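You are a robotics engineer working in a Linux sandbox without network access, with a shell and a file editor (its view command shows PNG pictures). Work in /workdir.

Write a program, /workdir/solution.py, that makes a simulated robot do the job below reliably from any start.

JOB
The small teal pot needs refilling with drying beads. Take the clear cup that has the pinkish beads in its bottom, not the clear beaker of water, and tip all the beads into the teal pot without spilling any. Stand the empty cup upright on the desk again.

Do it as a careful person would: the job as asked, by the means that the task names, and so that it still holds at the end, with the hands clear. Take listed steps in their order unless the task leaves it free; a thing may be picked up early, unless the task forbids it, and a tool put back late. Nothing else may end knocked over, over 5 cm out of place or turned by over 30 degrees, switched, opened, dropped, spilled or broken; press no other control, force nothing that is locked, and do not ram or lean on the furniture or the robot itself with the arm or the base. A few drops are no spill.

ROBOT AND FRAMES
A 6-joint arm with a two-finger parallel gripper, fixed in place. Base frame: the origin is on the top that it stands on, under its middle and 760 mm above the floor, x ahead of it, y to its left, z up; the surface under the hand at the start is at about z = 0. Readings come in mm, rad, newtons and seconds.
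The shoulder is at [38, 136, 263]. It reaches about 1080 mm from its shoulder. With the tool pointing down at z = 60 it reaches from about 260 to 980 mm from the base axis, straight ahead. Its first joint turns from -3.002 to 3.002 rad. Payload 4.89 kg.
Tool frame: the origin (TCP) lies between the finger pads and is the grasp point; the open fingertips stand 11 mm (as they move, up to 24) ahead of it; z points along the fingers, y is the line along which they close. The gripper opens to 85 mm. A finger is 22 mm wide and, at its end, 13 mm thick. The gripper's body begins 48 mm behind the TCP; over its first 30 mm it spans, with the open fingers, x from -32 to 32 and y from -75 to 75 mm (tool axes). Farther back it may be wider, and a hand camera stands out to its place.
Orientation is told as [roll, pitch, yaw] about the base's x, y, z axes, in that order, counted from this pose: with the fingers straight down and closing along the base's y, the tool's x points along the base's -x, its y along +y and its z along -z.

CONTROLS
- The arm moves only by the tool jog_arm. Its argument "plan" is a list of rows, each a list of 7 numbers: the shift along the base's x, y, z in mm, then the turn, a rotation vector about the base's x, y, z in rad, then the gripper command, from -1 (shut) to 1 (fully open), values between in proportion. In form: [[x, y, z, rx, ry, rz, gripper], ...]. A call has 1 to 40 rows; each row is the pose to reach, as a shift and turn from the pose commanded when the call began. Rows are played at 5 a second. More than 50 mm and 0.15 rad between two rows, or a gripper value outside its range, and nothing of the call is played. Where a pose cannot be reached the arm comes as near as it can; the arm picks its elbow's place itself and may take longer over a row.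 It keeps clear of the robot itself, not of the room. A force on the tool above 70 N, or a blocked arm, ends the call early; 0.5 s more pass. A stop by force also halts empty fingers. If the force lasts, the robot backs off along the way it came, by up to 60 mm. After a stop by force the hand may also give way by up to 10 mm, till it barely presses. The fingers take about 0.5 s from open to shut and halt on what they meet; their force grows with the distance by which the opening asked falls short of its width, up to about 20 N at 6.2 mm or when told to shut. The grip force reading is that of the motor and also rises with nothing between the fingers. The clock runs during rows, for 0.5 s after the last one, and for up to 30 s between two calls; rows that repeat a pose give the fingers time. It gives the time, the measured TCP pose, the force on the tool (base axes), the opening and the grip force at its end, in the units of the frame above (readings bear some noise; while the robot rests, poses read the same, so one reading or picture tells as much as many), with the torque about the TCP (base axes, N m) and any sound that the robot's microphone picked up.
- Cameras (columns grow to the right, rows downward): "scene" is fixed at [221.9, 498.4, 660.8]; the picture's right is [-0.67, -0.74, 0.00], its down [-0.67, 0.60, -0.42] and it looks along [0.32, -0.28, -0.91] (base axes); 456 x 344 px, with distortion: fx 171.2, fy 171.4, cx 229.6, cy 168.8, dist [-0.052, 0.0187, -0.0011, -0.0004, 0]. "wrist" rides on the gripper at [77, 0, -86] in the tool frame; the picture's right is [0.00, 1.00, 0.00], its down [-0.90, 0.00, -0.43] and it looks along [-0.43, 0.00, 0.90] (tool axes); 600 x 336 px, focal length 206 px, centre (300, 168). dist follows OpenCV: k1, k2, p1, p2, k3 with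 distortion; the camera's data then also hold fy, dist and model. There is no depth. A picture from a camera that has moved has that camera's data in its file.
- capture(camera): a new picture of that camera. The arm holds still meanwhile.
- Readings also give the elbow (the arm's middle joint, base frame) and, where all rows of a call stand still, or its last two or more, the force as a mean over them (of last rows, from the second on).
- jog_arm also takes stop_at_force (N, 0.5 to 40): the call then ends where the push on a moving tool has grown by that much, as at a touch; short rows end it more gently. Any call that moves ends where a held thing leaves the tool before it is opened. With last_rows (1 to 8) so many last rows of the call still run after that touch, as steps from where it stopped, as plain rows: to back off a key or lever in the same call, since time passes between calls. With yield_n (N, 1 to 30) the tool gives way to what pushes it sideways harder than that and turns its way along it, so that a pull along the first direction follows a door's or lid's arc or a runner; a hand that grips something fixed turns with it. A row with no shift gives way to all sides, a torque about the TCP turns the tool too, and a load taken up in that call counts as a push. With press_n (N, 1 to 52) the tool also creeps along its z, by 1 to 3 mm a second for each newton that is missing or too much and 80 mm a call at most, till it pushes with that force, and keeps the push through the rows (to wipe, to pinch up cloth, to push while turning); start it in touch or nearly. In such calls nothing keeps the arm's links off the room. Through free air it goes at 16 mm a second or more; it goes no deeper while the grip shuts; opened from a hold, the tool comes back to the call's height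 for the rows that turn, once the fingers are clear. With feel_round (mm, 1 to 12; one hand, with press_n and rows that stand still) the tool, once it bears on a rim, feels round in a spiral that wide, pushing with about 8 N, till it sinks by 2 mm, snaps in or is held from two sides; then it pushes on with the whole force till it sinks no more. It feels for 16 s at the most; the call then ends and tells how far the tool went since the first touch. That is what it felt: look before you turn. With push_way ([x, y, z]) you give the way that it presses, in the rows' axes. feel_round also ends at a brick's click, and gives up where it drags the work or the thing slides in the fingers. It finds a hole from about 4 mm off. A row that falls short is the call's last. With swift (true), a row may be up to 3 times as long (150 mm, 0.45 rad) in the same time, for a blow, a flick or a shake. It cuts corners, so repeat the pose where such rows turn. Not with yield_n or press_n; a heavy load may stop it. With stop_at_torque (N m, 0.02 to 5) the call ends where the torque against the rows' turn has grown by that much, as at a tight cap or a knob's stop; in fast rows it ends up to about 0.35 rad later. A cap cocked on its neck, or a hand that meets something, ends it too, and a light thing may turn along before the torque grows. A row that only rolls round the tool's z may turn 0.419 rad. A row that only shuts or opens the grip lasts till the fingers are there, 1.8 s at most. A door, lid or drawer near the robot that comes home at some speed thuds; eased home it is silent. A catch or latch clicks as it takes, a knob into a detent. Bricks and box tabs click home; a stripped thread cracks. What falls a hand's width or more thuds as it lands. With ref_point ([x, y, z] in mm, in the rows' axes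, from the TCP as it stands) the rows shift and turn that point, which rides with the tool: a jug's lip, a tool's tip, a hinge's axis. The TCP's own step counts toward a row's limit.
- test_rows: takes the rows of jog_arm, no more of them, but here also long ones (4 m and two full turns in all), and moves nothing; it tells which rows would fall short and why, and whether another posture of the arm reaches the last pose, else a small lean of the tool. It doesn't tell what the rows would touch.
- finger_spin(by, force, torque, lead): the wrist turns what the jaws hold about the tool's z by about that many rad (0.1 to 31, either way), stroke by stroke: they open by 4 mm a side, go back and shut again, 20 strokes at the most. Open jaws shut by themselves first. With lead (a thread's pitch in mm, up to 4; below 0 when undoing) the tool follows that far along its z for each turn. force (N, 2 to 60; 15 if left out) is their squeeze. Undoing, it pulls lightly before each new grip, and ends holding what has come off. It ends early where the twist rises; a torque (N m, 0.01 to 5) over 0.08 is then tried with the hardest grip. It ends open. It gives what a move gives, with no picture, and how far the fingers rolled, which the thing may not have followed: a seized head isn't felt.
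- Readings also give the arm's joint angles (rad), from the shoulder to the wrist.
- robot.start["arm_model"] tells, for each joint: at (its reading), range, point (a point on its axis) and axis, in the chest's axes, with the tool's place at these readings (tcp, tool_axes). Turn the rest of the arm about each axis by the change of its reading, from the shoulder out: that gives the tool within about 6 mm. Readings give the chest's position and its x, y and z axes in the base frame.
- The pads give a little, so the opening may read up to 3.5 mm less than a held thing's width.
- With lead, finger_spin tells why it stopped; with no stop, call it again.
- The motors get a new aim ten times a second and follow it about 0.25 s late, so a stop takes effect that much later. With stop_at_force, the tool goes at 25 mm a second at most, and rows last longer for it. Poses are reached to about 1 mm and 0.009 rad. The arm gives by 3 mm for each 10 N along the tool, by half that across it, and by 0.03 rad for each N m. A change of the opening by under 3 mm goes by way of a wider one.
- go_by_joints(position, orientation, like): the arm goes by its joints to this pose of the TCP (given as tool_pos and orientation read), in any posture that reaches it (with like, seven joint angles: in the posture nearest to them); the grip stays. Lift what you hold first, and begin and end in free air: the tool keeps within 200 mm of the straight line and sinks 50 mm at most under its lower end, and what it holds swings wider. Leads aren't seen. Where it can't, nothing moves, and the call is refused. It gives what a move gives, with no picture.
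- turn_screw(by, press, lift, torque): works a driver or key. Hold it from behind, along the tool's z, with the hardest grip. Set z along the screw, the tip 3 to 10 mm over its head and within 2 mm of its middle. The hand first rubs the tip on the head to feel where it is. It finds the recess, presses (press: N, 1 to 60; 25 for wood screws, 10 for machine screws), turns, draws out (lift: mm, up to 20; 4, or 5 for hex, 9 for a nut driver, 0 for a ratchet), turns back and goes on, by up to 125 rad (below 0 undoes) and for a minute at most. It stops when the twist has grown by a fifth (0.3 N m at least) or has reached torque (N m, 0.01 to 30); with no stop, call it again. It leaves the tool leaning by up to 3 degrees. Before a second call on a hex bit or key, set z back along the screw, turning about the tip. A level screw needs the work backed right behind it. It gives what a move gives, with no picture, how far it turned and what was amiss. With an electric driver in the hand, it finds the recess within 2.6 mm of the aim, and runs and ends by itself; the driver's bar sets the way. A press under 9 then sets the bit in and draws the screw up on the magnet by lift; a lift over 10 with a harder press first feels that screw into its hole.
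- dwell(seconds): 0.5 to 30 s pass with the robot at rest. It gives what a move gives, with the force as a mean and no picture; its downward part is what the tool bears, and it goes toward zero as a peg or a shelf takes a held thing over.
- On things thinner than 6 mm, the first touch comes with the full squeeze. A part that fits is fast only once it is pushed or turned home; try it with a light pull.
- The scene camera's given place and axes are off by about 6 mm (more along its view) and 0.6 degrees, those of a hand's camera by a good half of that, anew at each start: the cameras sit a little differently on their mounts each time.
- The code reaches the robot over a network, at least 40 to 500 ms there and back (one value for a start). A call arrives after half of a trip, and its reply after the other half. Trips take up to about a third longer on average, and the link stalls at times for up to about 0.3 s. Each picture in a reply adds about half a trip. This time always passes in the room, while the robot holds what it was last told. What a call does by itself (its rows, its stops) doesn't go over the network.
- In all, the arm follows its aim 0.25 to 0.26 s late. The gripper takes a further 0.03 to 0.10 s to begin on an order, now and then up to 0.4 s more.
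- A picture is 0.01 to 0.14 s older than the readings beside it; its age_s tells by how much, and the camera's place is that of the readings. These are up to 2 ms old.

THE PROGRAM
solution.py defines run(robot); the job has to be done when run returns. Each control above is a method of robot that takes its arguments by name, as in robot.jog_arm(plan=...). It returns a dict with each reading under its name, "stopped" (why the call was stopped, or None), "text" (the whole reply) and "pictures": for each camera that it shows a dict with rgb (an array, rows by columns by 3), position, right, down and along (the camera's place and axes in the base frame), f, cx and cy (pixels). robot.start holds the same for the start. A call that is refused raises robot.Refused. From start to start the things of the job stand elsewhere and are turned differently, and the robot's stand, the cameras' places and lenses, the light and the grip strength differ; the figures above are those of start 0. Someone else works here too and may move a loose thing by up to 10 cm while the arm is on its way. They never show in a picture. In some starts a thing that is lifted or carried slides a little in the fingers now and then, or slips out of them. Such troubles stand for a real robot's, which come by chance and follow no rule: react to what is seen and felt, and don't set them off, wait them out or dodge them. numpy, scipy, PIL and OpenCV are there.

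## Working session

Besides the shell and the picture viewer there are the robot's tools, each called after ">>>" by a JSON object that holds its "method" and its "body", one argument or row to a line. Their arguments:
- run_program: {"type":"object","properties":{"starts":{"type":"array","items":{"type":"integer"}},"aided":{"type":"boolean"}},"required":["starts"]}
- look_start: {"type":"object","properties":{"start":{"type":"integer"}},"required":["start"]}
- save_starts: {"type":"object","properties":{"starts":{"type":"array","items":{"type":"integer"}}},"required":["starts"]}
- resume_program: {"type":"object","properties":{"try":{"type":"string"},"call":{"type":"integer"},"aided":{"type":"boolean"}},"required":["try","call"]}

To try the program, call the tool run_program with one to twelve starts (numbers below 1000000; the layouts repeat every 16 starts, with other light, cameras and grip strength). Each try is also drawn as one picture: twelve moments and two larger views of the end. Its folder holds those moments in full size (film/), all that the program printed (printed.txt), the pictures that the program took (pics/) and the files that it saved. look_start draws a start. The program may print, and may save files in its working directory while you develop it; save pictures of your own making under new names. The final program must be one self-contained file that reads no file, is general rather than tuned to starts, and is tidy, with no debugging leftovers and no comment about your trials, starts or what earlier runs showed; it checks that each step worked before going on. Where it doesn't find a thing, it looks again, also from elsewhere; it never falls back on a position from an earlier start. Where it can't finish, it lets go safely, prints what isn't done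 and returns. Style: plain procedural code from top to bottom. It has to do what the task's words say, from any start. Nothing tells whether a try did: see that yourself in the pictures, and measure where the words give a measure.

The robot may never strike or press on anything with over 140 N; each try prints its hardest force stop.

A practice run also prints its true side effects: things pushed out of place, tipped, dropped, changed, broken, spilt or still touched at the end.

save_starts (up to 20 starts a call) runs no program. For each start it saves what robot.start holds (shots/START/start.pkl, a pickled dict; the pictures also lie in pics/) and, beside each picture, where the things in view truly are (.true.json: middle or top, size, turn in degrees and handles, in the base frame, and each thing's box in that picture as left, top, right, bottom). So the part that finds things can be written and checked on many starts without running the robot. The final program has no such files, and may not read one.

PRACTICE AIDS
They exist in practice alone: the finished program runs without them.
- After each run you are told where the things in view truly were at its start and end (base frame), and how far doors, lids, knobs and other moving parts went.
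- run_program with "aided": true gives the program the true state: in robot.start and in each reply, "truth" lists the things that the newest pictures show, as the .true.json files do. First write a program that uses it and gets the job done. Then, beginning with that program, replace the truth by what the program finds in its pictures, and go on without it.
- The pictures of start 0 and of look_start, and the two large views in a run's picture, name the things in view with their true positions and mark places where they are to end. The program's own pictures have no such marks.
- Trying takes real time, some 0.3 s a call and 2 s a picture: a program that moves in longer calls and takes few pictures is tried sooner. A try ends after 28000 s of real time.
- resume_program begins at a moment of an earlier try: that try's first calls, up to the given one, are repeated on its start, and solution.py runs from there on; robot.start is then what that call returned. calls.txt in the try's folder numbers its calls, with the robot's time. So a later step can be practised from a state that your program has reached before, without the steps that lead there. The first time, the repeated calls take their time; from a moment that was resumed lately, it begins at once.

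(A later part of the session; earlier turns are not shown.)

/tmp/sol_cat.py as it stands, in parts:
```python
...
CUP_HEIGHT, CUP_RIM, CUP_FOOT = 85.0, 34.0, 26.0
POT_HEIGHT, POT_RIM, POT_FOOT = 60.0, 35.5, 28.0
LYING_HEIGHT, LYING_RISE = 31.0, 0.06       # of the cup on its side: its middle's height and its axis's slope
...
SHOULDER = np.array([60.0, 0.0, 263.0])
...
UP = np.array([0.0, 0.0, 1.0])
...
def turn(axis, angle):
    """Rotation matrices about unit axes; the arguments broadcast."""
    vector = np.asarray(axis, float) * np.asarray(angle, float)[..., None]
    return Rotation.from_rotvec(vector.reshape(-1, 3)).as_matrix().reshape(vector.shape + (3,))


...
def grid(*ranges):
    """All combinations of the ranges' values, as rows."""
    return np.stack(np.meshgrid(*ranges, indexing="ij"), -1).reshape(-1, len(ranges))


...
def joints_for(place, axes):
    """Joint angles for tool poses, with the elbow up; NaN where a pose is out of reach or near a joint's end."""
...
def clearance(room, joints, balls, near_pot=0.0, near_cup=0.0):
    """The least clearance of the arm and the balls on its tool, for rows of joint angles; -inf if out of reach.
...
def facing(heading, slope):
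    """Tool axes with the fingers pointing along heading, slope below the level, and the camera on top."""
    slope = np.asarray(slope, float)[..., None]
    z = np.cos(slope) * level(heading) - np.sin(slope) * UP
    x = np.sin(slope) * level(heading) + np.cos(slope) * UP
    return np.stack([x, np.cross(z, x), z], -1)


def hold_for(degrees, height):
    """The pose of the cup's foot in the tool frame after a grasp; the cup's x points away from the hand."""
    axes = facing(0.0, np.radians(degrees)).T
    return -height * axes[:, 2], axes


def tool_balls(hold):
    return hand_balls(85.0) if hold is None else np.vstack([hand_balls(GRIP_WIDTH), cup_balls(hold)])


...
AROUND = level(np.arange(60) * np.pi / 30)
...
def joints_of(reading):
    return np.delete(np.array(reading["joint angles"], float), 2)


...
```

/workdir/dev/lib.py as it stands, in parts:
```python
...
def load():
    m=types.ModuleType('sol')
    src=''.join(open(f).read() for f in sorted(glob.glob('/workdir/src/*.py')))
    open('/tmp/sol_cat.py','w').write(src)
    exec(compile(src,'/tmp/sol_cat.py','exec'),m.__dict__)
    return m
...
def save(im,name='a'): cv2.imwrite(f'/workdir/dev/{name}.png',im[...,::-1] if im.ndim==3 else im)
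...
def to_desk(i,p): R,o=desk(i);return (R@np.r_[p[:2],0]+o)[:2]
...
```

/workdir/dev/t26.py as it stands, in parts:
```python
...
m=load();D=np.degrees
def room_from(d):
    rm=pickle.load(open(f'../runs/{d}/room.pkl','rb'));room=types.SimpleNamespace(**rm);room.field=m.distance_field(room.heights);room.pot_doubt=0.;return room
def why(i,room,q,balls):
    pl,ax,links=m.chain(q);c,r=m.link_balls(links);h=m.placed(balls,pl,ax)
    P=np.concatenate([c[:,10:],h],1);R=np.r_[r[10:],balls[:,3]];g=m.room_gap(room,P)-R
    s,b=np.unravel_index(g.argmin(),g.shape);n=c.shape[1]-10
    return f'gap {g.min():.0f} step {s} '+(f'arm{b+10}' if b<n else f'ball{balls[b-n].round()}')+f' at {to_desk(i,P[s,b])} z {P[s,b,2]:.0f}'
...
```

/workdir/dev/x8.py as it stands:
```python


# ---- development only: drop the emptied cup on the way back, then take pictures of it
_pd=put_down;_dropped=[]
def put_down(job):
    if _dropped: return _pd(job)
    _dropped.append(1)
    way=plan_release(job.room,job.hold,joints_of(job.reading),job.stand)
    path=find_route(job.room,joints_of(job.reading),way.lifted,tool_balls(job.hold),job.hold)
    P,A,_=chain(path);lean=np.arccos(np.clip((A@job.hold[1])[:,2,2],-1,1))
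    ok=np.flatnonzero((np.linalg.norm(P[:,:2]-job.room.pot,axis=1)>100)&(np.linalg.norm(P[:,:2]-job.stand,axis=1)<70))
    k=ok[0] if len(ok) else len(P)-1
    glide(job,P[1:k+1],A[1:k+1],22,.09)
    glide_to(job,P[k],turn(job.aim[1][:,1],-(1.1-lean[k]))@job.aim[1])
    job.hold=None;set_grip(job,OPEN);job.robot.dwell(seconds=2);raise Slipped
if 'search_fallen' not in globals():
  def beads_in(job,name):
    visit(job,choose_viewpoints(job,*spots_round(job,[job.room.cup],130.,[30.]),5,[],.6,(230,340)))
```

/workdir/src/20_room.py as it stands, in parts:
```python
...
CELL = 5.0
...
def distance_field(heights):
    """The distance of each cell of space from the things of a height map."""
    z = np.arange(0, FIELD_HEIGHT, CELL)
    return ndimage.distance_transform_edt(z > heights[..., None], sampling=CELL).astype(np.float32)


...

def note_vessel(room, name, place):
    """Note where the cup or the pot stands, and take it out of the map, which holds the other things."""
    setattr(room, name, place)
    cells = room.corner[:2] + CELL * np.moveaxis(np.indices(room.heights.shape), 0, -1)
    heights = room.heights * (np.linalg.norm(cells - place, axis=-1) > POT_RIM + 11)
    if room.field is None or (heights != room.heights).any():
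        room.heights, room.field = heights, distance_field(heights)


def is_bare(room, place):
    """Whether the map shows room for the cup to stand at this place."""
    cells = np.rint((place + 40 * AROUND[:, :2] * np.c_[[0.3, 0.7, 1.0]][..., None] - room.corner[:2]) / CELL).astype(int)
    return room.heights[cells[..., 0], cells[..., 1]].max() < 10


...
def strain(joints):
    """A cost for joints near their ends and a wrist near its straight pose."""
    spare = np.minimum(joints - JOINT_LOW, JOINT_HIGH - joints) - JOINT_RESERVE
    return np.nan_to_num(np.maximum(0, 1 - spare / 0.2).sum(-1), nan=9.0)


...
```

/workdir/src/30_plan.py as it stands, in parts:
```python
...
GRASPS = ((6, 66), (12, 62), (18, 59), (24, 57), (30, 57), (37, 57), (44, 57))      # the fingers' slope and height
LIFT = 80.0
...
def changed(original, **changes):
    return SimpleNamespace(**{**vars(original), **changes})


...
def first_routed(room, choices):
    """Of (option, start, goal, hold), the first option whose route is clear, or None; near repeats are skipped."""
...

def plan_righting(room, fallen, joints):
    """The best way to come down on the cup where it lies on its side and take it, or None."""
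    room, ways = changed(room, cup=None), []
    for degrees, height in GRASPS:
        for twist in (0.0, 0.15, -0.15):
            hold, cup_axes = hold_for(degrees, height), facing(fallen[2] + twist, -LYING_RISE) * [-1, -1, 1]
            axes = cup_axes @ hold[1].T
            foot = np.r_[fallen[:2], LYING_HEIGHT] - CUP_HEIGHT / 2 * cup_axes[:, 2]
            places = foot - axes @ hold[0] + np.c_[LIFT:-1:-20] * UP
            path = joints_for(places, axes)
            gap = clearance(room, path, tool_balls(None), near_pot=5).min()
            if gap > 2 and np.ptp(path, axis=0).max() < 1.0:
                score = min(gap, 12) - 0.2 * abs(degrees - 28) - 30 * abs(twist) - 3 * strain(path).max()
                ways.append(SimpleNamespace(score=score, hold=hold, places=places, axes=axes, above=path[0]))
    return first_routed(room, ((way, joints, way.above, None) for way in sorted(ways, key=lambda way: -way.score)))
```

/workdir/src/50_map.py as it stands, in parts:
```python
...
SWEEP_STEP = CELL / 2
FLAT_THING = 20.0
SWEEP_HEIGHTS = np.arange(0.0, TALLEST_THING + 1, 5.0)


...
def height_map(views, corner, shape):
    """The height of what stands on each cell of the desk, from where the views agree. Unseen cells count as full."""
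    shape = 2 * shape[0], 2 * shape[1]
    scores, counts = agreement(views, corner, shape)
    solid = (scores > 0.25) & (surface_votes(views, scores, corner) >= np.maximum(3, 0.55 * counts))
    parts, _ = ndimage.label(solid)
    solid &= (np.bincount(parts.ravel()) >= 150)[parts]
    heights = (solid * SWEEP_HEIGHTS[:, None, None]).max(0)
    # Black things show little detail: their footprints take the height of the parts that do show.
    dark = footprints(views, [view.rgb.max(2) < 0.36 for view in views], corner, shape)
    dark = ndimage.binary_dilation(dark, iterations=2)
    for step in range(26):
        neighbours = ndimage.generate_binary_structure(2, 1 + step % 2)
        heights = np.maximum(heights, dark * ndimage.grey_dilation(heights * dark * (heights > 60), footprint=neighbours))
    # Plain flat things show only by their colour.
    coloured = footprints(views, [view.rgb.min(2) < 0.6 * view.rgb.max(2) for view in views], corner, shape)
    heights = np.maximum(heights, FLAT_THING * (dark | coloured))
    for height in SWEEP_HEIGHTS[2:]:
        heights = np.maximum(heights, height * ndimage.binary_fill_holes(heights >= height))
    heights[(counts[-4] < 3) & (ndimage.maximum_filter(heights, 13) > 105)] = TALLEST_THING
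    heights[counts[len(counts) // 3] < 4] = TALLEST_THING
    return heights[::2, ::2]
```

```bash
cd /workdir && cat dev/lib.py dev/t29.py dev/sm.py dev/pic.py dev/t26.py
```

```text
import glob, pickle, json, numpy as np, cv2, types, sys
np.set_printoptions(precision=1,suppress=True,linewidth=170)
def load():
    m=types.ModuleType('sol')
    src=''.join(open(f).read() for f in sorted(glob.glob('/workdir/src/*.py')))
    open('/tmp/sol_cat.py','w').write(src)
    exec(compile(src,'/tmp/sol_cat.py','exec'),m.__dict__)
    return m
def desk(i):
    c=np.sqrt(.5);i%=16
    if i==13: return np.array([[-c,-c,0],[c,-c,0],[0,0,1]]),np.array([350,0,0.])
    return np.array([[c,-c,0],[c,c,0],[0,0,1]]),np.array([0 if i in(0,5,8) else -50,0,0.])
def truth(i):
    t={}
    for c in('scene','wrist'):
        t.update({x['name']:x for x in json.load(open(f'/workdir/shots/{i%16}/pics/000_{c}.true.json'))['things']})
    return t
def grid(ims,n):
    ims=list(ims)
    while len(ims)%n: ims.append(np.zeros_like(ims[0]))
    return np.vstack([np.hstack(ims[i:i+n]) for i in range(0,len(ims),n)])
def save(im,name='a'): cv2.imwrite(f'/workdir/dev/{name}.png',im[...,::-1] if im.ndim==3 else im)
# true room in the desk frame: (t,n,len_t,len_n,h,round)
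THINGS=[(0,470,72,72,75,1),(95.5,470,80,80,110,1),(90,604,111,58,270,0),(-215,620,120,85,35,0),(-345,609.5,80,80,98,1),
(-120,264.5,80,120,30,0),(-119.5,155,70,100,32,0),(-290,220.6,170,178,20,0),(50,235.5,170,220,18,0),(310,424,256,275,185,0),(475,380,25,25,97,1)]
WALL=675.
def true_heights(i,X,Y):
    R,o=desk(i);t=R[0,0]*X+R[0,1]*Y+o[0];n=R[1,0]*X+R[1,1]*Y
    H=np.zeros_like(X)
    for a,b,la,lb,h,rd in THINGS:
        m=np.hypot(t-a,n-b)<la/2 if rd else (abs(t-a)<la/2)&(abs(n-b)<lb/2)
        H[m]=np.maximum(H[m],h)
    return H
def true_room(m,i):
    g=np.arange(-500,1000,5.);X,Y=np.meshgrid(g,g,indexing='ij')
    R,o=desk(i)
    return types.SimpleNamespace(heights=true_heights(i,X,Y),field=m.distance_field(true_heights(i,X,Y)),corner=np.array([-500,-500,0.]),wall=(R[1],WALL),cup=None,pot=None,pot_doubt=0.)
def to_desk(i,p): R,o=desk(i);return (R@np.r_[p[:2],0]+o)[:2]
def from_desk(i,p): R,o=desk(i);return R.T@(np.r_[p[:2],0]-o)
def views_of(m,path,mount=None,skip=0):
    L=pickle.load(open(path,'rb'));out=[]
    for t,r in L[skip:]:
        v=m.make_view(r['pictures']['wrist'],r,np.zeros(6) if mount is None else mount);v.raw=r['pictures']['wrist']['rgb'];v.reading=r;v.tag=t
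        if not any(np.linalg.norm(v.eye-w.eye)<5 for w in out) or t not in('near','first'): out.append(v)
    return out
def u8(x): 
    x=np.clip(x*255,0,255).astype(np.uint8)
    return np.dstack([x]*3) if x.ndim==2 else x
from t26 import *
import time
for d in ('019_start60','019_start55','019_start52'):
    room=room_from(d);L=pickle.load(open(f'../runs/{d}/log.pkl','rb'))
    V=[m.make_view(r['pictures']['wrist'],r,room.mount) for _,r in L[-5:]];room.cup=np.array([180,470.])
    t0=time.time();f=m.search_fallen(room,V[:4]);print(d,f,round(time.time()-t0,1),f is not None and [round(float(m.fallen_score(v,f[None])[0]),2) for v in V])
    print('  upright',[np.r_[m.search_near(room,v,'cup')].round(2).tolist() for v in V[:0]],[round(m.search_near(room,v,'cup')[1],2) for v in V])
    if f is not None:
        w=m.plan_righting(room,f,m.joints_of(L[-1][1]));print(w and (w.score,w.places[-1],w.above))
"""Short summary of tries."""
import sys,glob,re
for pat in sys.argv[1:]:
  for d in sorted(glob.glob(f'/workdir/runs/{pat}*')):
    try: T=open(d+'/trace.txt').read().split('\n')
    except FileNotFoundError: continue
    out=[];w=None;seen={}
    for l in T:
        if l.startswith('  jog'):
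            x=float(re.search(r' w (\S+)',l)[1])
            if w is not None and x<80 and abs(x-w)>.5: out.append(f'w{x}')
            w=x
            if 'stopped' in l or 'sound' in l or 'press' in l or 'reach' in l or 'left' in l: out.append('!'+l.split(']',2)[2].strip()[:44])
        elif l.startswith('  pic'):
            D=eval(l[l.index('{'):])
            if 'pot' in D:
                if 'pot' in seen and max(abs(a-b) for a,b in zip(D['pot'][:3],seen['pot']))>1.5: out.append(f'POT@{l.split()[1]}{D["pot"]}')
                seen['pot']=D['pot']
            if 'cup' in D and w is not None and (w>80 or w<50):
                if 'cup' in seen and max(abs(a-b) for a,b in zip(D['cup'][:3],seen['cup']))>6: out.append(f'CUP@{l.split()[1]}{D["cup"]}')
                seen['cup']=D['cup']
        elif l.startswith('find_hold'):
            v=[float(x) for x in re.findall(r'-?\d+\.\d+',l)];out.append(f'h({v[0]:.0f},{v[2]:.0f},{v[3]:.0f}°,{v[4]:.2f})')
        elif l.startswith(('plan','beads')) or 'False' in l:
            out.append(re.sub(r'\[\d+s\] |plan_|\.0\b','',re.sub(r'(\d+)\.\d\d?\b(?<!0\.\d\d)',r'\1',l) if l.startswith('plan') else l).replace('dir,side ',''))
    print(d.split('/')[-1],'; '.join(out))
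from lib import *
L=pickle.load(open(f'/workdir/runs/{sys.argv[1]}/log.pkl','rb'))
ks=[int(a) for a in sys.argv[2:]];ims=[]
for k in ks:
    im=L[k][1]['pictures']['wrist']['rgb'].copy();cv2.putText(im,f'{k} {L[k][0]}',(4,16),0,.55,(255,0,0),2);ims.append(im)
save(grid(ims,min(3,len(ims))))
from lib import *
m=load();D=np.degrees
def room_from(d):
    rm=pickle.load(open(f'../runs/{d}/room.pkl','rb'));room=types.SimpleNamespace(**rm);room.field=m.distance_field(room.heights);room.pot_doubt=0.;return room
def why(i,room,q,balls):
    pl,ax,links=m.chain(q);c,r=m.link_balls(links);h=m.placed(balls,pl,ax)
    P=np.concatenate([c[:,10:],h],1);R=np.r_[r[10:],balls[:,3]];g=m.room_gap(room,P)-R
    s,b=np.unravel_index(g.argmin(),g.shape);n=c.shape[1]-10
    return f'gap {g.min():.0f} step {s} '+(f'arm{b+10}' if b<n else f'ball{balls[b-n].round()}')+f' at {to_desk(i,P[s,b])} z {P[s,b,2]:.0f}'
if __name__=='__main__':
  for d,i in (('016_start42',10),('016_start45',13)):
    room=room_from(d);t=truth(i);room.cup=np.array(t['desiccant cup']['centre'][:2])
    for sl,h in m.GRASPS:
        hold=m.hold_for(sl,h);G=m.grasp_options(room,hold);P=m.pour_options(room,hold)
        print(i,sl,'grasps',len(G),max([g.gap for g in G],default=0),'pours',len(P))
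        for p in sorted(P,key=lambda p:-p.gap)[:1]:
            q=m.joints_for(*m.pour_pose(room.pot,hold,*p.way,m.TILTS));print('    ',D(p.way[:2]),p.way[2],round(p.gap),why(i,room,q,m.tool_balls(hold)))
```

```bash
cd /workdir/dev && cat > t32.py <<'E'
from t26 import *
for d,i,f in (('020_start49',1,[154.18, 338.86, 5.24]),('020_start55',7,[166.16, 535.93, 2.07])):
    room=room_from(d);room.cup=None;fallen=np.array(f)
    print(d,'desk',to_desk(i,fallen),'heading desk',D(fallen[2])+45,'pot',to_desk(i,room.pot))
    for degrees,height in m.GRASPS:
        for twist in (0.,):
            hold, cup_axes = m.hold_for(degrees, height), m.facing(fallen[2] + twist, -m.LYING_RISE) * [-1, -1, 1]
            axes = cup_axes @ hold[1].T
            foot = np.r_[fallen[:2], m.LYING_HEIGHT] - m.CUP_HEIGHT / 2 * cup_axes[:, 2]
            places = foot - axes @ hold[0] + np.c_[m.LIFT:-1:-20] * m.UP
            path = m.joints_for(places, axes)
            gap = m.clearance(room, path, m.tool_balls(None), near_pot=5)
            print(degrees,gap,path[-1], '' if np.isnan(path).any() else why(i,room,path,m.tool_balls(None)))
E
python t32.py
```

```text
020_start49 desk [-180.6  348.6] heading desk 345.2298846485514 pot [-99.3 456.8]
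6 [ 10.3  -8.1 -24.9 -37.1 -39. ] [ 0.8  0.4  2.7  3.   1.5 -1.3] gap -39 step 4 arm19 at [  3.5 242.8] z 273
12 [  2.9 -16.3 -34.4 -47.4 -48.2] [ 0.7  0.4  2.7  3.1  1.4 -1.4] gap -48 step 4 arm19 at [ 16.8 227.1] z 268
18 [ -4. -24. -44. -64. -64.] [ 0.7  0.4  2.7  3.2  1.3 -1.4] gap -64 step 3 arm20 at [-10.5 215.9] z 283
24 [-12.3 -32.3 -52.3 -59.  -59. ] [ 0.6  0.4  2.8  3.2  1.2 -1.5] gap -59 step 3 arm20 at [  1.2 202.7] z 277
30 [-18.4 -38.4  -inf  -inf  -inf] [nan nan nan nan nan nan] 
37 [-inf -inf -inf -inf -inf] [nan nan nan nan nan nan] 
44 [-inf -inf -inf -inf -inf] [nan nan nan nan nan nan] 
020_start55 desk [-311.5  496.5] heading desk 163.60226359208042 pot [-120.   427.4]
6 [14.9 14.5  4.8 -3.  -5. ] [1.2 0.6 2.  2.5 1.6 2.2] gap -5 step 4 ball[  6.  59. -66.  15.] at [-325.8  562.4] z 98
12 [15.4 13.1  4.8 -3.  -5. ] [1.2 0.6 1.9 2.4 1.7 2.3] gap -5 step 4 ball[  6.  59. -66.  15.] at [-328.5  563.2] z 97
18 [18.  13.1  2.8 -8.  -8. ] [1.2 0.7 1.8 2.3 1.8 2.3] gap -8 step 3 ball[  6.  62. -50.  13.] at [-327.5  565.3] z 99
24 [ 19.9  11.9  -1.8  -8.  -10. ] [1.3 0.7 1.8 2.2 1.8 2.4] gap -10 step 4 ball[  6.  59. -66.  15.] at [-336.3  565.5] z 92
30 [ 19.9   7.7  -1.8  -8.  -10. ] [1.3 0.7 1.7 2.1 1.9 2.4] gap -10 step 4 ball[  6.  59. -66.  15.] at [-342.1  567.2] z 88
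37 [ 18.    5.6  -8.  -15.  -15. ] [1.3 0.8 1.6 1.9 2.  2.5] gap -15 step 3 ball[  6.  59. -66.  15.] at [-348.4  569.1] z 104
44 [ 16.8   4.   -8.  -15.  -15. ] [1.3 0.8 1.5 1.8 2.  2.5] gap -15 step 3 ball[ -6.  59. -66.  15.] at [-345.4  568.2] z 106
```

```bash
cd /workdir && ls runs/020_start49 runs/020_start49/film; python dev/pic.py 020_start49 29 32 34; cp dev/a.png dev/b.png;  python dev/pic.py 020_start55 29 32 34; python - <<'E'
import cv2,numpy as np
cv2.imwrite('/workdir/dev/a.png',np.vstack([cv2.imread('/workdir/dev/b.png'),cv2.imread('/workdir/dev/a.png')]))
E
```

```text
runs/020_start49:
calls.txt
film
film.png
jogs.pkl
log.pkl
pics
printed.txt
room.pkl
solution.py
trace.txt

runs/020_start49/film:
00_0s.png
01_17s.png
02_32s.png
03_58s.png
04_74s.png
05_116s.png
06_141s.png
07_159s.png
08_184s.png
09_221s.png
10_247s.png
11_270s.png
```

View /workdir/dev/a.png

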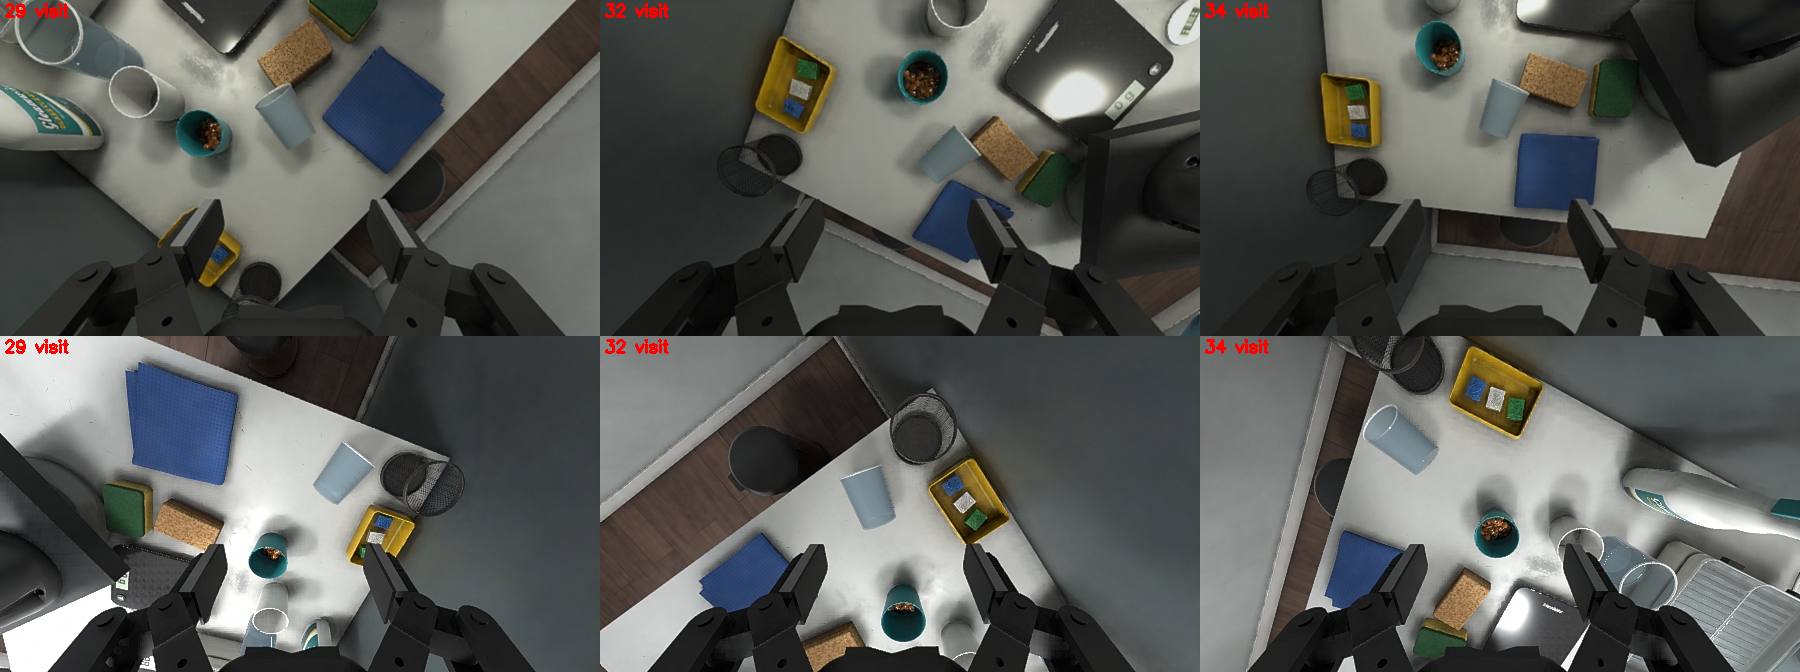

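```bash
cd /workdir/dev && cat t31.py; cat > t33.py <<'E'
from t26 import *
ims=[]
for d in sys.argv[1:]:
    room=room_from(d);H=room.heights
    im=cv2.applyColorMap(np.clip(H/285*255,0,255).astype(np.uint8),cv2.COLORMAP_JET)[...,::-1].copy()
    im=cv2.resize(im,None,fx=3,fy=3,interpolation=cv2.INTER_NEAREST)
    c=((m.SHOULDER[:2]-room.corner[:2])/5*3).astype(int)[::-1]
    cv2.circle(im,tuple(int(x) for x in c),int(200/5*3),(255,255,255),1)
    out=np.zeros((620,620,3),np.uint8);out[:min(620,im.shape[0]),:min(620,im.shape[1])]=im[:620,:620];ims.append(out)
save(grid(ims,3))
E
python t33.py 020_start49 020_start55 020_start60
```

```text
from t26 import *
ims=[]
for d in sorted(sum((glob.glob(f'../runs/{p}*') for p in sys.argv[1:]),[])):
    i=int(d.split('start')[1]);rm=pickle.load(open(d+'/room.pkl','rb'));L=pickle.load(open(d+'/log.pkl','rb'))
    n=next(k for k,(t,r) in enumerate(L) if t=='hover_over_cup')
    V=[m.make_view(r['pictures']['wrist'],r,rm['mount']) for _,r in L[:n]]
    room=types.SimpleNamespace(**rm);room.field=None;room.heights=m.height_map(V,rm['corner'],rm['heights'].shape)
    for nm in('cup','pot'): m.note_vessel(room,nm,np.array(truth(i)['desiccant '+nm]['centre'][:2]))
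    H=room.heights;room.pot_doubt=0.
    t,n=np.meshgrid(np.arange(-460,200,3.),np.arange(700,60,-3.));R,o=desk(i);P=(np.stack([t,n,0*t],-1)-o)@R
    c=np.clip(np.rint((P-rm['corner'])/5).astype(int)[...,:2],0,np.array(H.shape)-1);h=H[c[...,0],c[...,1]]
    im=cv2.applyColorMap(np.clip(h*2.2,0,255).astype(np.uint8),cv2.COLORMAP_TURBO)[...,::-1].copy();cv2.putText(im,str(i),(4,16),0,.55,(255,255,255),2);ims.append(im)
    g=m.plan_grasp(room);p=m.plan_pour(room,g.hold,g.lifted);print(i,f'gaps {g.gap:.0f} {p.gap:.0f}',end='; ')
save(grid(ims,6))
```

View /workdir/dev/a.png

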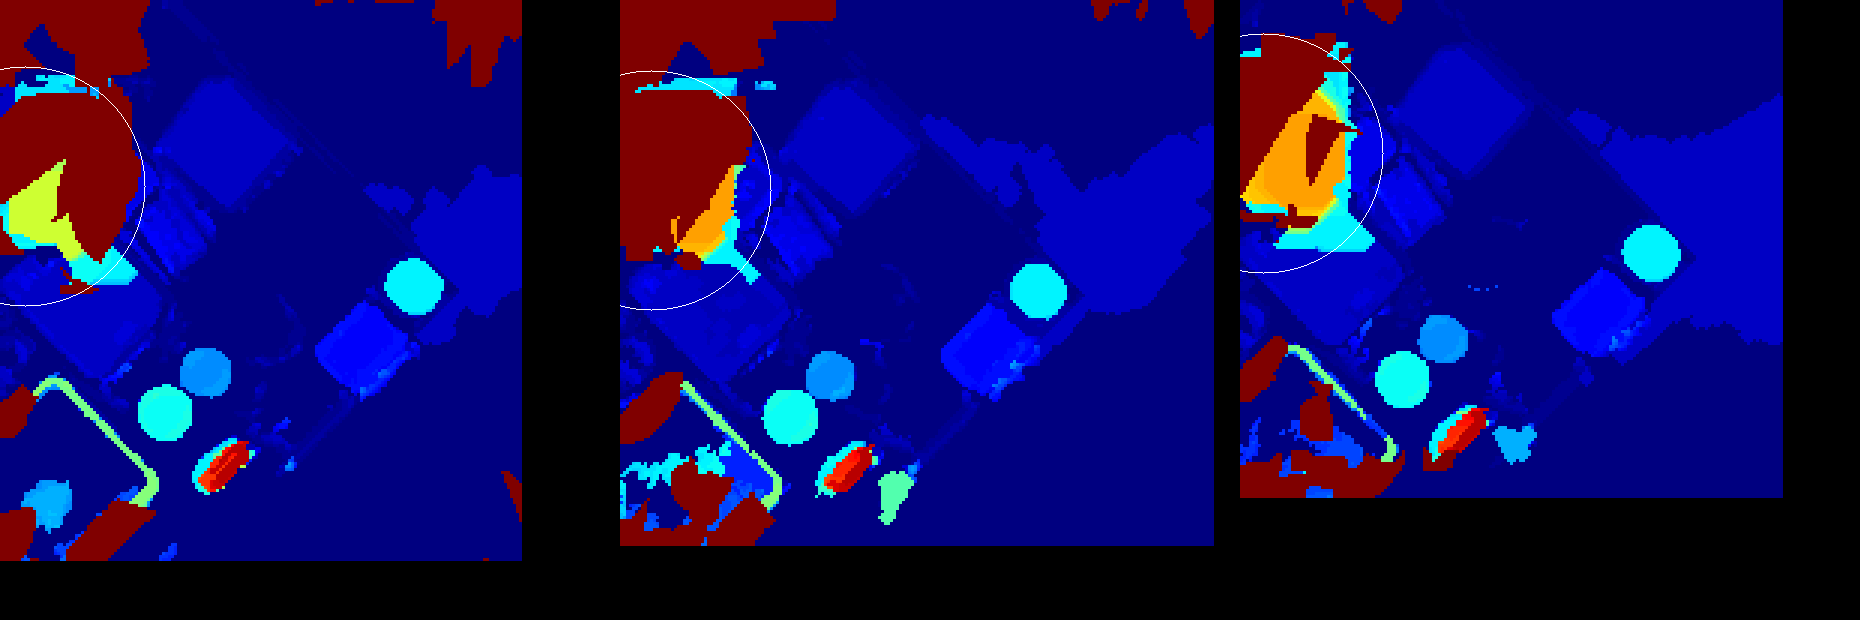

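```bash
cd /workdir && python - <<'E'
import re
p='src/30_plan.py';s=open(p).read()
old=s[s.index('def plan_righting'):]
new='''def plan_righting(room, fallen, joints):
    """The best way to come down on the cup where it lies on its side and take it, or None."""
    room, ways = changed(room, cup=None), []
    for degrees, height in GRASPS:
        for twist, roll in grid([0.0, 0.15, -0.15], [0.0, 0.25, -0.25]):
            hold = hold_for(degrees, height)
            cup_axes = facing(fallen[2] + twist, -LYING_RISE) @ turn(UP, np.pi + roll)
            axes = cup_axes @ hold[1].T
            foot = np.r_[fallen[:2], LYING_HEIGHT] - CUP_HEIGHT / 2 * cup_axes[:, 2]
            places = foot - axes @ hold[0] - np.c_[LIFT:-1:-20] * cup_axes[:, 0]
            path = joints_for(places, axes)
            gap = clearance(room, path, tool_balls(None), near_pot=5).min()
            if gap > 2 and np.ptp(path, axis=0).max() < 1.0:
                score = min(gap, 12) - 0.2 * abs(degrees - 28) - 30 * abs(twist) - 3 * strain(path).max()
                ways.append(SimpleNamespace(score=score, hold=hold, places=places, axes=axes, above=path[0]))
    return first_routed(room, ((way, joints, way.above, None) for way in sorted(ways, key=lambda way: -way.score)))

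'''
s=s.replace(old,new);open(p,'w').write(s)
p='src/50_map.py';s=open(p).read()
s=s.replace('''    return heights[::2, ::2]''','''    swept = np.linalg.norm(cell_places(corner, shape, SWEEP_STEP) - SHOULDER[:2], axis=-1) < SHOULDER_SWEEP
    return np.where(swept, np.minimum(heights, UNDER_SHOULDER), heights)[::2, ::2]''')
s=s.replace('''FLAT_THING = 20.0
''','''FLAT_THING = 20.0
SHOULDER_SWEEP, UNDER_SHOULDER = 215.0, 190.0       # nothing taller stands so near the arm's first axis
''')
open(p,'w').write(s)
p='src/20_room.py';s=open(p).read()
s=s.replace('''def note_vessel(room, name, place):''','''def cell_places(corner, shape, step):
    return corner[:2] + step * np.moveaxis(np.indices(shape), 0, -1)


def note_vessel(room, name, place):''')
s=s.replace('''    cells = room.corner[:2] + CELL * np.moveaxis(np.indices(room.heights.shape), 0, -1)
    heights = room.heights * (np.linalg.norm(cells - place, axis=-1) > POT_RIM + 11)
''','''    away = np.linalg.norm(cell_places(room.corner, room.heights.shape, CELL) - place, axis=-1)
    heights = room.heights * (away > POT_RIM + 11)
''')
s=s.replace('''    cells = np.rint((place + 40 * AROUND[:, :2] * np.c_[[0.3, 0.7, 1.0]][..., None] - room.corner[:2]) / CELL).astype(int)
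    return room.heights[cells[..., 0], cells[..., 1]].max() < 10
''','''    away = np.linalg.norm(cell_places(room.corner, room.heights.shape, CELL) - place, axis=-1)
    return not (room.heights[away < CUP_RIM + 6] >= 10).any()
''')
open(p,'w').write(s)
E
cd dev; cat > t32.py <<'E'
from t26 import *
for d,i,f in (('020_start49',1,[154.18, 338.86, 5.24]),('020_start55',7,[166.16, 535.93, 2.07])):
    room=room_from(d);fallen=np.array(f);L=pickle.load(open(f'../runs/{d}/log.pkl','rb'))
    sw=np.linalg.norm(m.cell_places(room.corner,room.heights.shape,5.)-m.SHOULDER[:2],axis=-1)<215
    room.heights=np.where(sw,np.minimum(room.heights,190),room.heights);room.field=m.distance_field(room.heights)
    w=m.plan_righting(room,fallen,m.joints_of(L[-1][1]));print(w and (w.score,w.places,w.above,w.axes.round(2).tolist(),D(np.arcsin(-w.hold[1][2,2]))))
E
python t32.py
```

```text
(np.float64(-1.4000000000000004), array([[181.4, 336.6, 109.8],
       [178.3, 332.6,  90.4],
       [175.1, 328.6,  71.1],
       [172. , 324.6,  51.8],
       [168.9, 320.6,  32.4]]), array([ 0.8,  0.1,  2.4,  2.3,  1.5, -1.4]), [[0.61, -0.76, -0.22], [-0.79, -0.6, -0.12], [-0.04, 0.25, -0.97]], np.float64(6.000000000000001))
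(np.float64(3.0277557373046875), array([[143.1, 536.8, 109.4],
       [146.9, 540.2,  90. ],
       [150.7, 543.6,  70.7],
       [154.5, 547. ,  51.3],
       [158.3, 550.4,  32. ]]), array([1.3, 0.5, 2. , 2.4, 1.9, 2.4]), [[-0.4, 0.86, 0.33], [0.89, 0.45, -0.11], [-0.24, 0.25, -0.94]], np.float64(18.0))
```

```bash
cd /workdir && cat src/*.py dev/x6.py dev/x8.py > solution.py && python -c "import ast;ast.parse(open('solution.py').read())"
```

```text
(no output)
```

>>> {"method": "run_program", "body": {
  "starts": [49,55],
  "aided": true
}}

```text
start 49: the program ran to its end; ended at 200 s after 67 calls; force stops 0; side effects: none; picture: runs/021_start49/film.png
truly, at the start (base frame, mm): desiccant cup middle [149.0, 434.0, 43.0], turned 125.0 degrees; desiccant pot middle [288.0, 357.0, 30.0], turned 102.0 degrees; masking tape middle [423.0, 470.0, 515.0], turned 124.0 degrees; spray bottle trigger middle [501.0, 355.0, 225.0], turned to -0.0 degrees (shut 0.0, open 20.0); pen pot middle [222.0, 640.0, 49.0], turned -45.0 degrees; scrap tray middle [322.0, 555.0, 18.0], turned -45.0 degrees; failed print middle [345.0, 529.0, 11.0], turned -27.0 degrees; failed print middle [320.0, 554.0, 10.0], turned -36.0 degrees; failed print middle [295.0, 579.0, 8.0], turned -45.0 degrees; spray bottle middle [527.0, 329.0, 135.0], turned -45.0 degrees; brush cup middle [368.0, 297.0, 38.0], turned -45.0 degrees
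truly, at the end (base frame, mm): desiccant cup middle [110.0, 407.0, 43.0], turned 120.0 degrees; desiccant pot middle [288.0, 357.0, 30.0], turned 102.0 degrees; brush cup middle [368.0, 297.0, 38.0], turned -45.0 degrees; failed print middle [345.0, 529.0, 11.0], turned -27.0 degrees; failed print middle [320.0, 554.0, 10.0], turned -36.0 degrees; scrap tray middle [322.0, 555.0, 18.0], turned -45.0 degrees; failed print middle [295.0, 579.0, 8.0], turned -45.0 degrees; sanding block middle [138.0, 237.0, 15.0], turned 35.0 degrees; pen pot middle [222.0, 640.0, 49.0], turned -45.0 degrees; spray bottle middle [527.0, 329.0, 135.0], turned -45.0 degrees; folded cleaning cloth middle [-14.0, 325.0, 10.0], turned -41.0 degrees; sponge middle [60.0, 159.0, 16.0]; bench scale middle [237.0, 96.0, 9.0], turned -45.0 degrees; masking tape middle [423.0, 470.0, 515.0], turned 124.0 degrees
truly, parts that move: spray bottle trigger turns from 0 (shut) to 20 (open) degrees: -0 at the start, -0 to -0 on the way, -0 at the end; dryer lid turns from 0 (shut) to 95 (open) degrees: -0 at the start, -0 to -0 on the way, -0 at the end; bench scale tare button slides from 0 (shut) to 2 (open) mm: -0 at the start, -0 to -0 on the way, -0 at the end
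The beads are in the pot and the empty cup stands upright.

start 55: the program ran to its end; ended at 306 s after 124 calls; force stops 0; side effects: none; picture: runs/021_start55/film.png
truly, at the start (base frame, mm): desiccant cup middle [136.0, 550.0, 43.0], turned 147.0 degrees; desiccant pot middle [252.0, 352.0, 30.0], turned -12.0 degrees; folded cleaning cloth middle [-14.0, 325.0, 10.0], turned -41.0 degrees
truly, at the end (base frame, mm): desiccant cup middle [137.0, 549.0, 43.0], turned 101.0 degrees; desiccant pot middle [252.0, 352.0, 30.0], turned -12.0 degrees; brush cup middle [368.0, 297.0, 38.0], turned -45.0 degrees; water beaker middle [435.0, 230.0, 55.0], turned -45.0 degrees; sanding block middle [138.0, 237.0, 15.0], turned 35.0 degrees; bench scale middle [237.0, 95.0, 9.0], turned -45.0 degrees; spray bottle middle [527.0, 329.0, 135.0], turned -45.0 degrees; sponge middle [60.0, 159.0, 16.0]; scrap tray middle [322.0, 555.0, 18.0], turned -45.0 degrees; folded cleaning cloth middle [-14.0, 325.0, 10.0], turned -41.0 degrees; bench scale tare button middle [215.0, -4.0, 19.0], slid to -0.0 (shut 0.0, open 2.0); dryer lid middle [549.0, 40.0, 124.0], turned to -0.0 degrees (shut 0.0, open 95.0); filler tin middle [339.0, -35.0, 11.0], turned -45.0 degrees; pen pot middle [223.0, 640.0, 49.0], turned -45.0 degrees; masking tape middle [424.0, 470.0, 515.0], turned 124.0 degrees; filler tin lid middle [271.0, -62.0, 3.0], turned -20.0 degrees
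truly, parts that move: spray bottle trigger turns from 0 (shut) to 20 (open) degrees: -0 at the start, -0 to -0 on the way, -0 at the end; dryer lid turns from 0 (shut) to 95 (open) degrees: -0 at the start, -0 to -0 on the way, -0 at the end; bench scale tare button slides from 0 (shut) to 2 (open) mm: -0 at the start, -0 to -0 on the way, -0 at the end
The beads are in the pot and the empty cup stands upright.
```

```bash
cd /workdir && python dev/sm.py 021 | cut -c1-1500; tail -32 runs/021_start55/trace.txt | cut -c1-170
```

```text
021_start49 grasp slope 30 head 300 gap 41; w65.2; h(24,-14,30°,0.88); pour [203, -35] extra 0 gap 20.99; h(19,-9,28°,0.98); pour [200, -30] extra 0 gap 20.99; h(19,-10,27°,0.97); w64.3; h(23,-12,32°,0.98); pour [200, -30] extra 0 gap 20.43; h(23,-13,32°,0.99); h(23,-12,33°,0.98); release head 300 slope 32 gap 38; ![('out of reach, approached as far as the ar; CUP@26[110.0, 407.0, 43.0, 0]; beads_in cup 0; beads_in pot 0.61
021_start55 grasp slope 30 head 127 gap 27; w65.0; h(20,-8,30°,1.00); pour [110, 0] extra 0 gap 23; h(21,-8,30°,0.95); h(20,-8,34°,0.53); h(21,-7,29°,0.42); release head 127 slope 29 gap 25; CUP@25[171.0, 529.0, 31.0, 87]; beads_in cup None; search_fallen [171.43, 528.62, 2.07] False; righting slope 24 score 5; w65.2; h(29,-15,25°,0.22); release head 127 slope 24 gap 27; w0.2; !stopped in row 9: the held thing left the to; CUP@35[125.0, 488.0, 31.0, 87]; beads_in cup None; search_fallen [126, 487.7, 4.05] False; righting slope 30 score 11; w65.8; h(23,-16,32°,0.99); release head 127 slope 30 gap 27; w64.9; h(22,-16,33°,1.00); w64.3; !stopped in row 13: the force on the tool cha; CUP@46[137.0, 549.0, 43.0, 0]; beads_in cup 0; beads_in pot 0.74
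  jog 7 252.7 [175.0, 463.0, 191.0] w 85.3 f [-0.5, 0.3, -0.2]  
  pic 40 visit {'cup': [125.0, 488.0, 31.0, 87], 'pot': [252.0, 352.0, 30.0, 0]}
  jog 10 255.9 [-8.0, 542.0, 255.0] w 85.3 f [-0.7, -0.6, 0.5]  
  pic 41 visit {'cup': [125.0, 488.0, 31.0, 87], 'pot': [252.0, 352.0, 30.0, 0]}
  jog 19 260.9 [8.0, 439.0, 276.0] w 85.3 f [0.4, 0.3, 0.1]  
  pic 42 visit {'cup': [125.0, 488.0, 31.0, 87], 'pot': [252.0, 352.0, 30.0, 0]}
search_fallen [1s] [126.0, 487.7, 4.05] False
plan_righting [0s] slope 30.0 score 11.6
  jog 11 265.2 [120.0, 480.0, 112.0] w 85.3 f [-0.8, -0.5, -0.3]  
  pic 43 pick_up_fallen {'cup': [125.0, 488.0, 31.0, 87], 'pot': [252.0, 352.0, 30.0, 0]}
  jog 20 270.3 [118.0, 476.0, 31.0] w 85.3 f [0.6, 0.8, -0.4]  
  jog 4 272.2 [118.0, 476.0, 32.0] w 65.8 f [-0.1, 0.7, 3.0]  
  jog 10 275.0 [117.0, 476.0, 111.0] w 65.8 f [-0.6, 0.2, -0.3]  
  pic 44 take {'cup': [126.0, 487.0, 111.0, 85], 'pot': [252.0, 352.0, 30.0, 0]}
find_hold [1s] [22.63, 0.09, -15.82] slope 32.11 score 0.99
plan_release [0s] head 127.5 slope 30.0 gap 27.08
  jog 26 282.6 [134.0, 547.0, 224.0] w 64.9 f [-0.5, -0.8, 0.0]  
  jog 7 284.8 [136.0, 548.0, 136.0] w 64.9 f [-0.4, 0.2, -0.4]  
  pic 45 put_down {'cup': [137.0, 547.0, 122.0, 2], 'pot': [252.0, 352.0, 30.0, 0]}
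find_hold [1s] [22.49, -0.15, -15.74] slope 33.36 score 1.0
  jog 9 288.9 [137.0, 549.0, 74.0] w 64.3 f [0.4, 0.1, -0.6]  
  jog 20 292.1 [137.0, 549.0, 56.0] w 64.3 f [0.1, -0.5, 1.3] stopped in row 13: the force on the tool changed by as much as was asked; the commanded pose now lies on the
  jog 4 295.4 [137.0, 549.0, 56.0] w 84.7 f [-0.3, -0.3, 0.2]  
  jog 11 298.3 [165.0, 513.0, 118.0] w 84.7 f [-0.1, 0.2, 0.5]  
  jog 10 301.6 [168.0, 479.0, 180.0] w 84.7 f [0.7, 0.3, 0.8]  
  pic 46 visit {'cup': [137.0, 549.0, 43.0, 0], 'pot': [252.0, 352.0, 30.0, 0]}
search_near [1s] cup [137.92, 547.55] 0.92
beads_in [1s] cup 0.0
  jog 10 305.7 [277.0, 292.0, 197.0] w 84.7 f [0.8, 0.2, 0.1]  
  pic 47 visit {'cup': [137.0, 549.0, 43.0, 0], 'pot': [252.0, 352.0, 30.0, 0]}
search_near [1s] pot [252.07, 351.44] 0.89
beads_in [1s] pot 0.74
```

View /workdir/runs/021_start55/film.png

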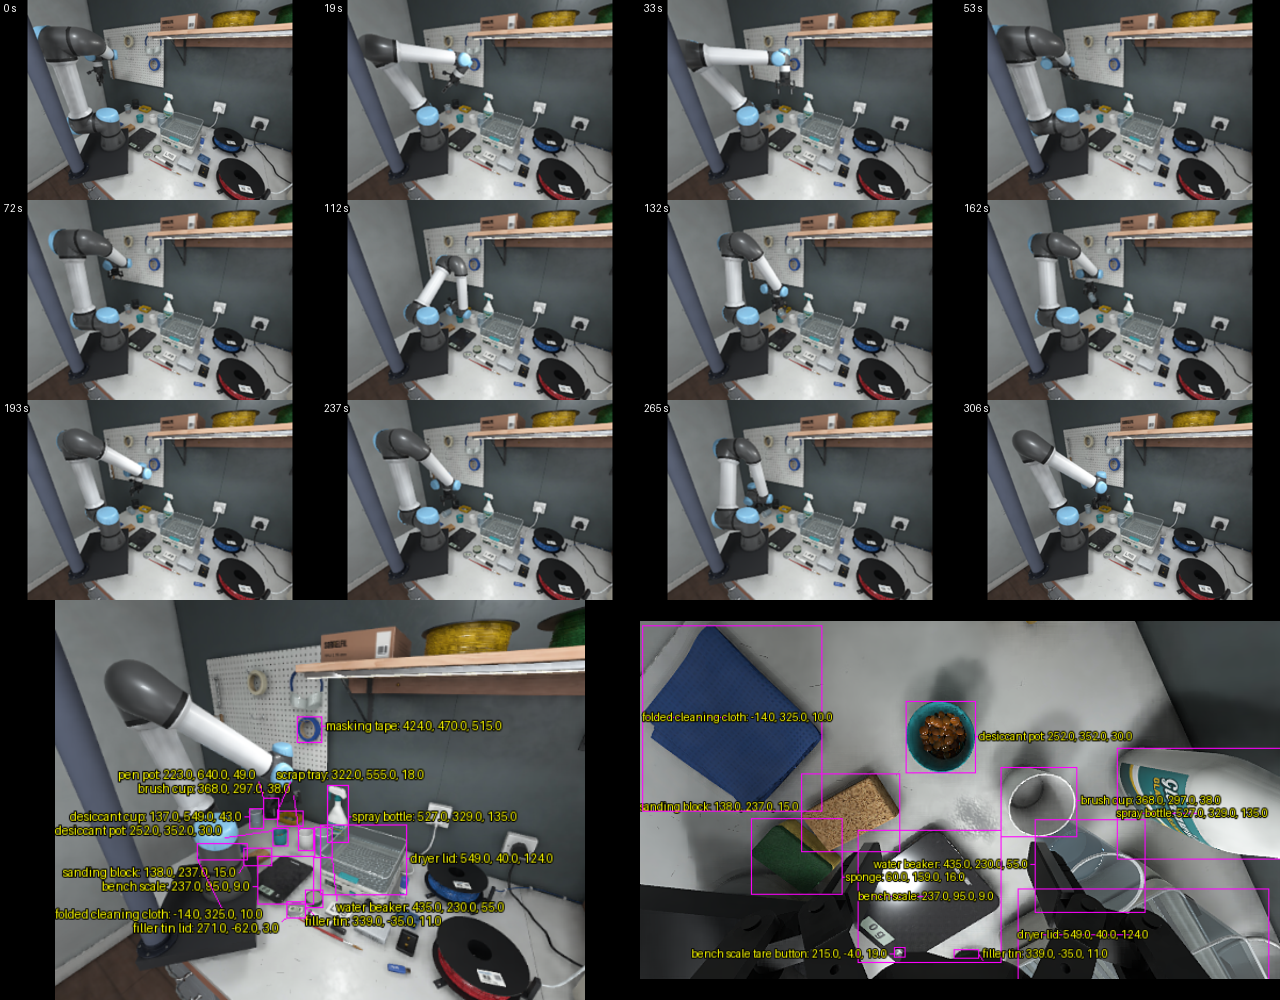

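```bash
cd /workdir && grep -n -B1 find_hold runs/021_start55/trace.txt | cut -c1-150; grep -B3 -A3 "out of reach" runs/021_start49/trace.txt | cut -c1-250; python dev/pic.py 021_start55 21 22 23 24 33 34
```

```text
58-  pic 21 take {'cup': [134.0, 550.0, 117.0, 2], 'pot': [252.0, 352.0, 30.0, 0]}
59:find_hold [1s] [19.84, -0.34, -8.11] slope 29.84 score 1.0
--
62-  pic 22 nothing_moved {'cup': [258.0, 286.0, 142.0, 25], 'pot': [252.0, 352.0, 30.0, 0]}
63:find_hold [1s] [21.27, 0.1, -7.65] slope 30.12 score 0.95
--
67-  pic 23 nothing_moved {'cup': [274.0, 296.0, 114.0, 60], 'pot': [252.0, 352.0, 30.0, 0]}
68:find_hold [1s] [19.71, -0.05, -7.82] slope 34.43 score 0.53
--
72-  pic 24 pour_out {'cup': [273.0, 300.0, 105.0, 76], 'pot': [252.0, 352.0, 30.0, 0]}
73:find_hold [1s] [21.37, 0.05, -6.74] slope 29.02 score 0.42
--
115-  pic 34 take {'cup': [171.0, 529.0, 111.0, 87], 'pot': [252.0, 352.0, 30.0, 0]}
116:find_hold [1s] [28.7, 0.22, -15.05] slope 25.21 score 0.22
--
149-  pic 44 take {'cup': [126.0, 487.0, 111.0, 85], 'pot': [252.0, 352.0, 30.0, 0]}
150:find_hold [1s] [22.63, 0.09, -15.82] slope 32.11 score 0.99
--
154-  pic 45 put_down {'cup': [137.0, 547.0, 122.0, 2], 'pot': [252.0, 352.0, 30.0, 0]}
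155:find_hold [1s] [22.49, -0.15, -15.74] slope 33.36 score 1.0
  jog 22 182.2 [135.0, 366.0, 219.0] w 64.3 f [-1.0, 0.4, -0.2]  
  jog 4 184.3 [134.0, 366.0, 219.0] w 84.7 f [-0.5, -0.4, 0.4]  
  jog 4 189.2 [134.0, 366.0, 219.0] w 84.7 f [0.2, 0.3, -0.2]  
  jog 6 191.3 [133.0, 365.0, 255.0] w 84.7 f [0.6, -0.1, -0.5]  [('out of reach, approached as far as the arm can', "row 5 (row 5: the arm would meet the robot's body; short by 5.0 mm and 0.0 rad)")]
  jog 7 194.2 [99.0, 413.0, 185.0] w 84.7 f [0.5, 0.2, -0.1]  
  pic 26 visit {'cup': [110.0, 407.0, 43.0, 0], 'pot': [288.0, 357.0, 30.0, 0]}
search_near [1s] cup [110.7, 407.52] 0.96
```

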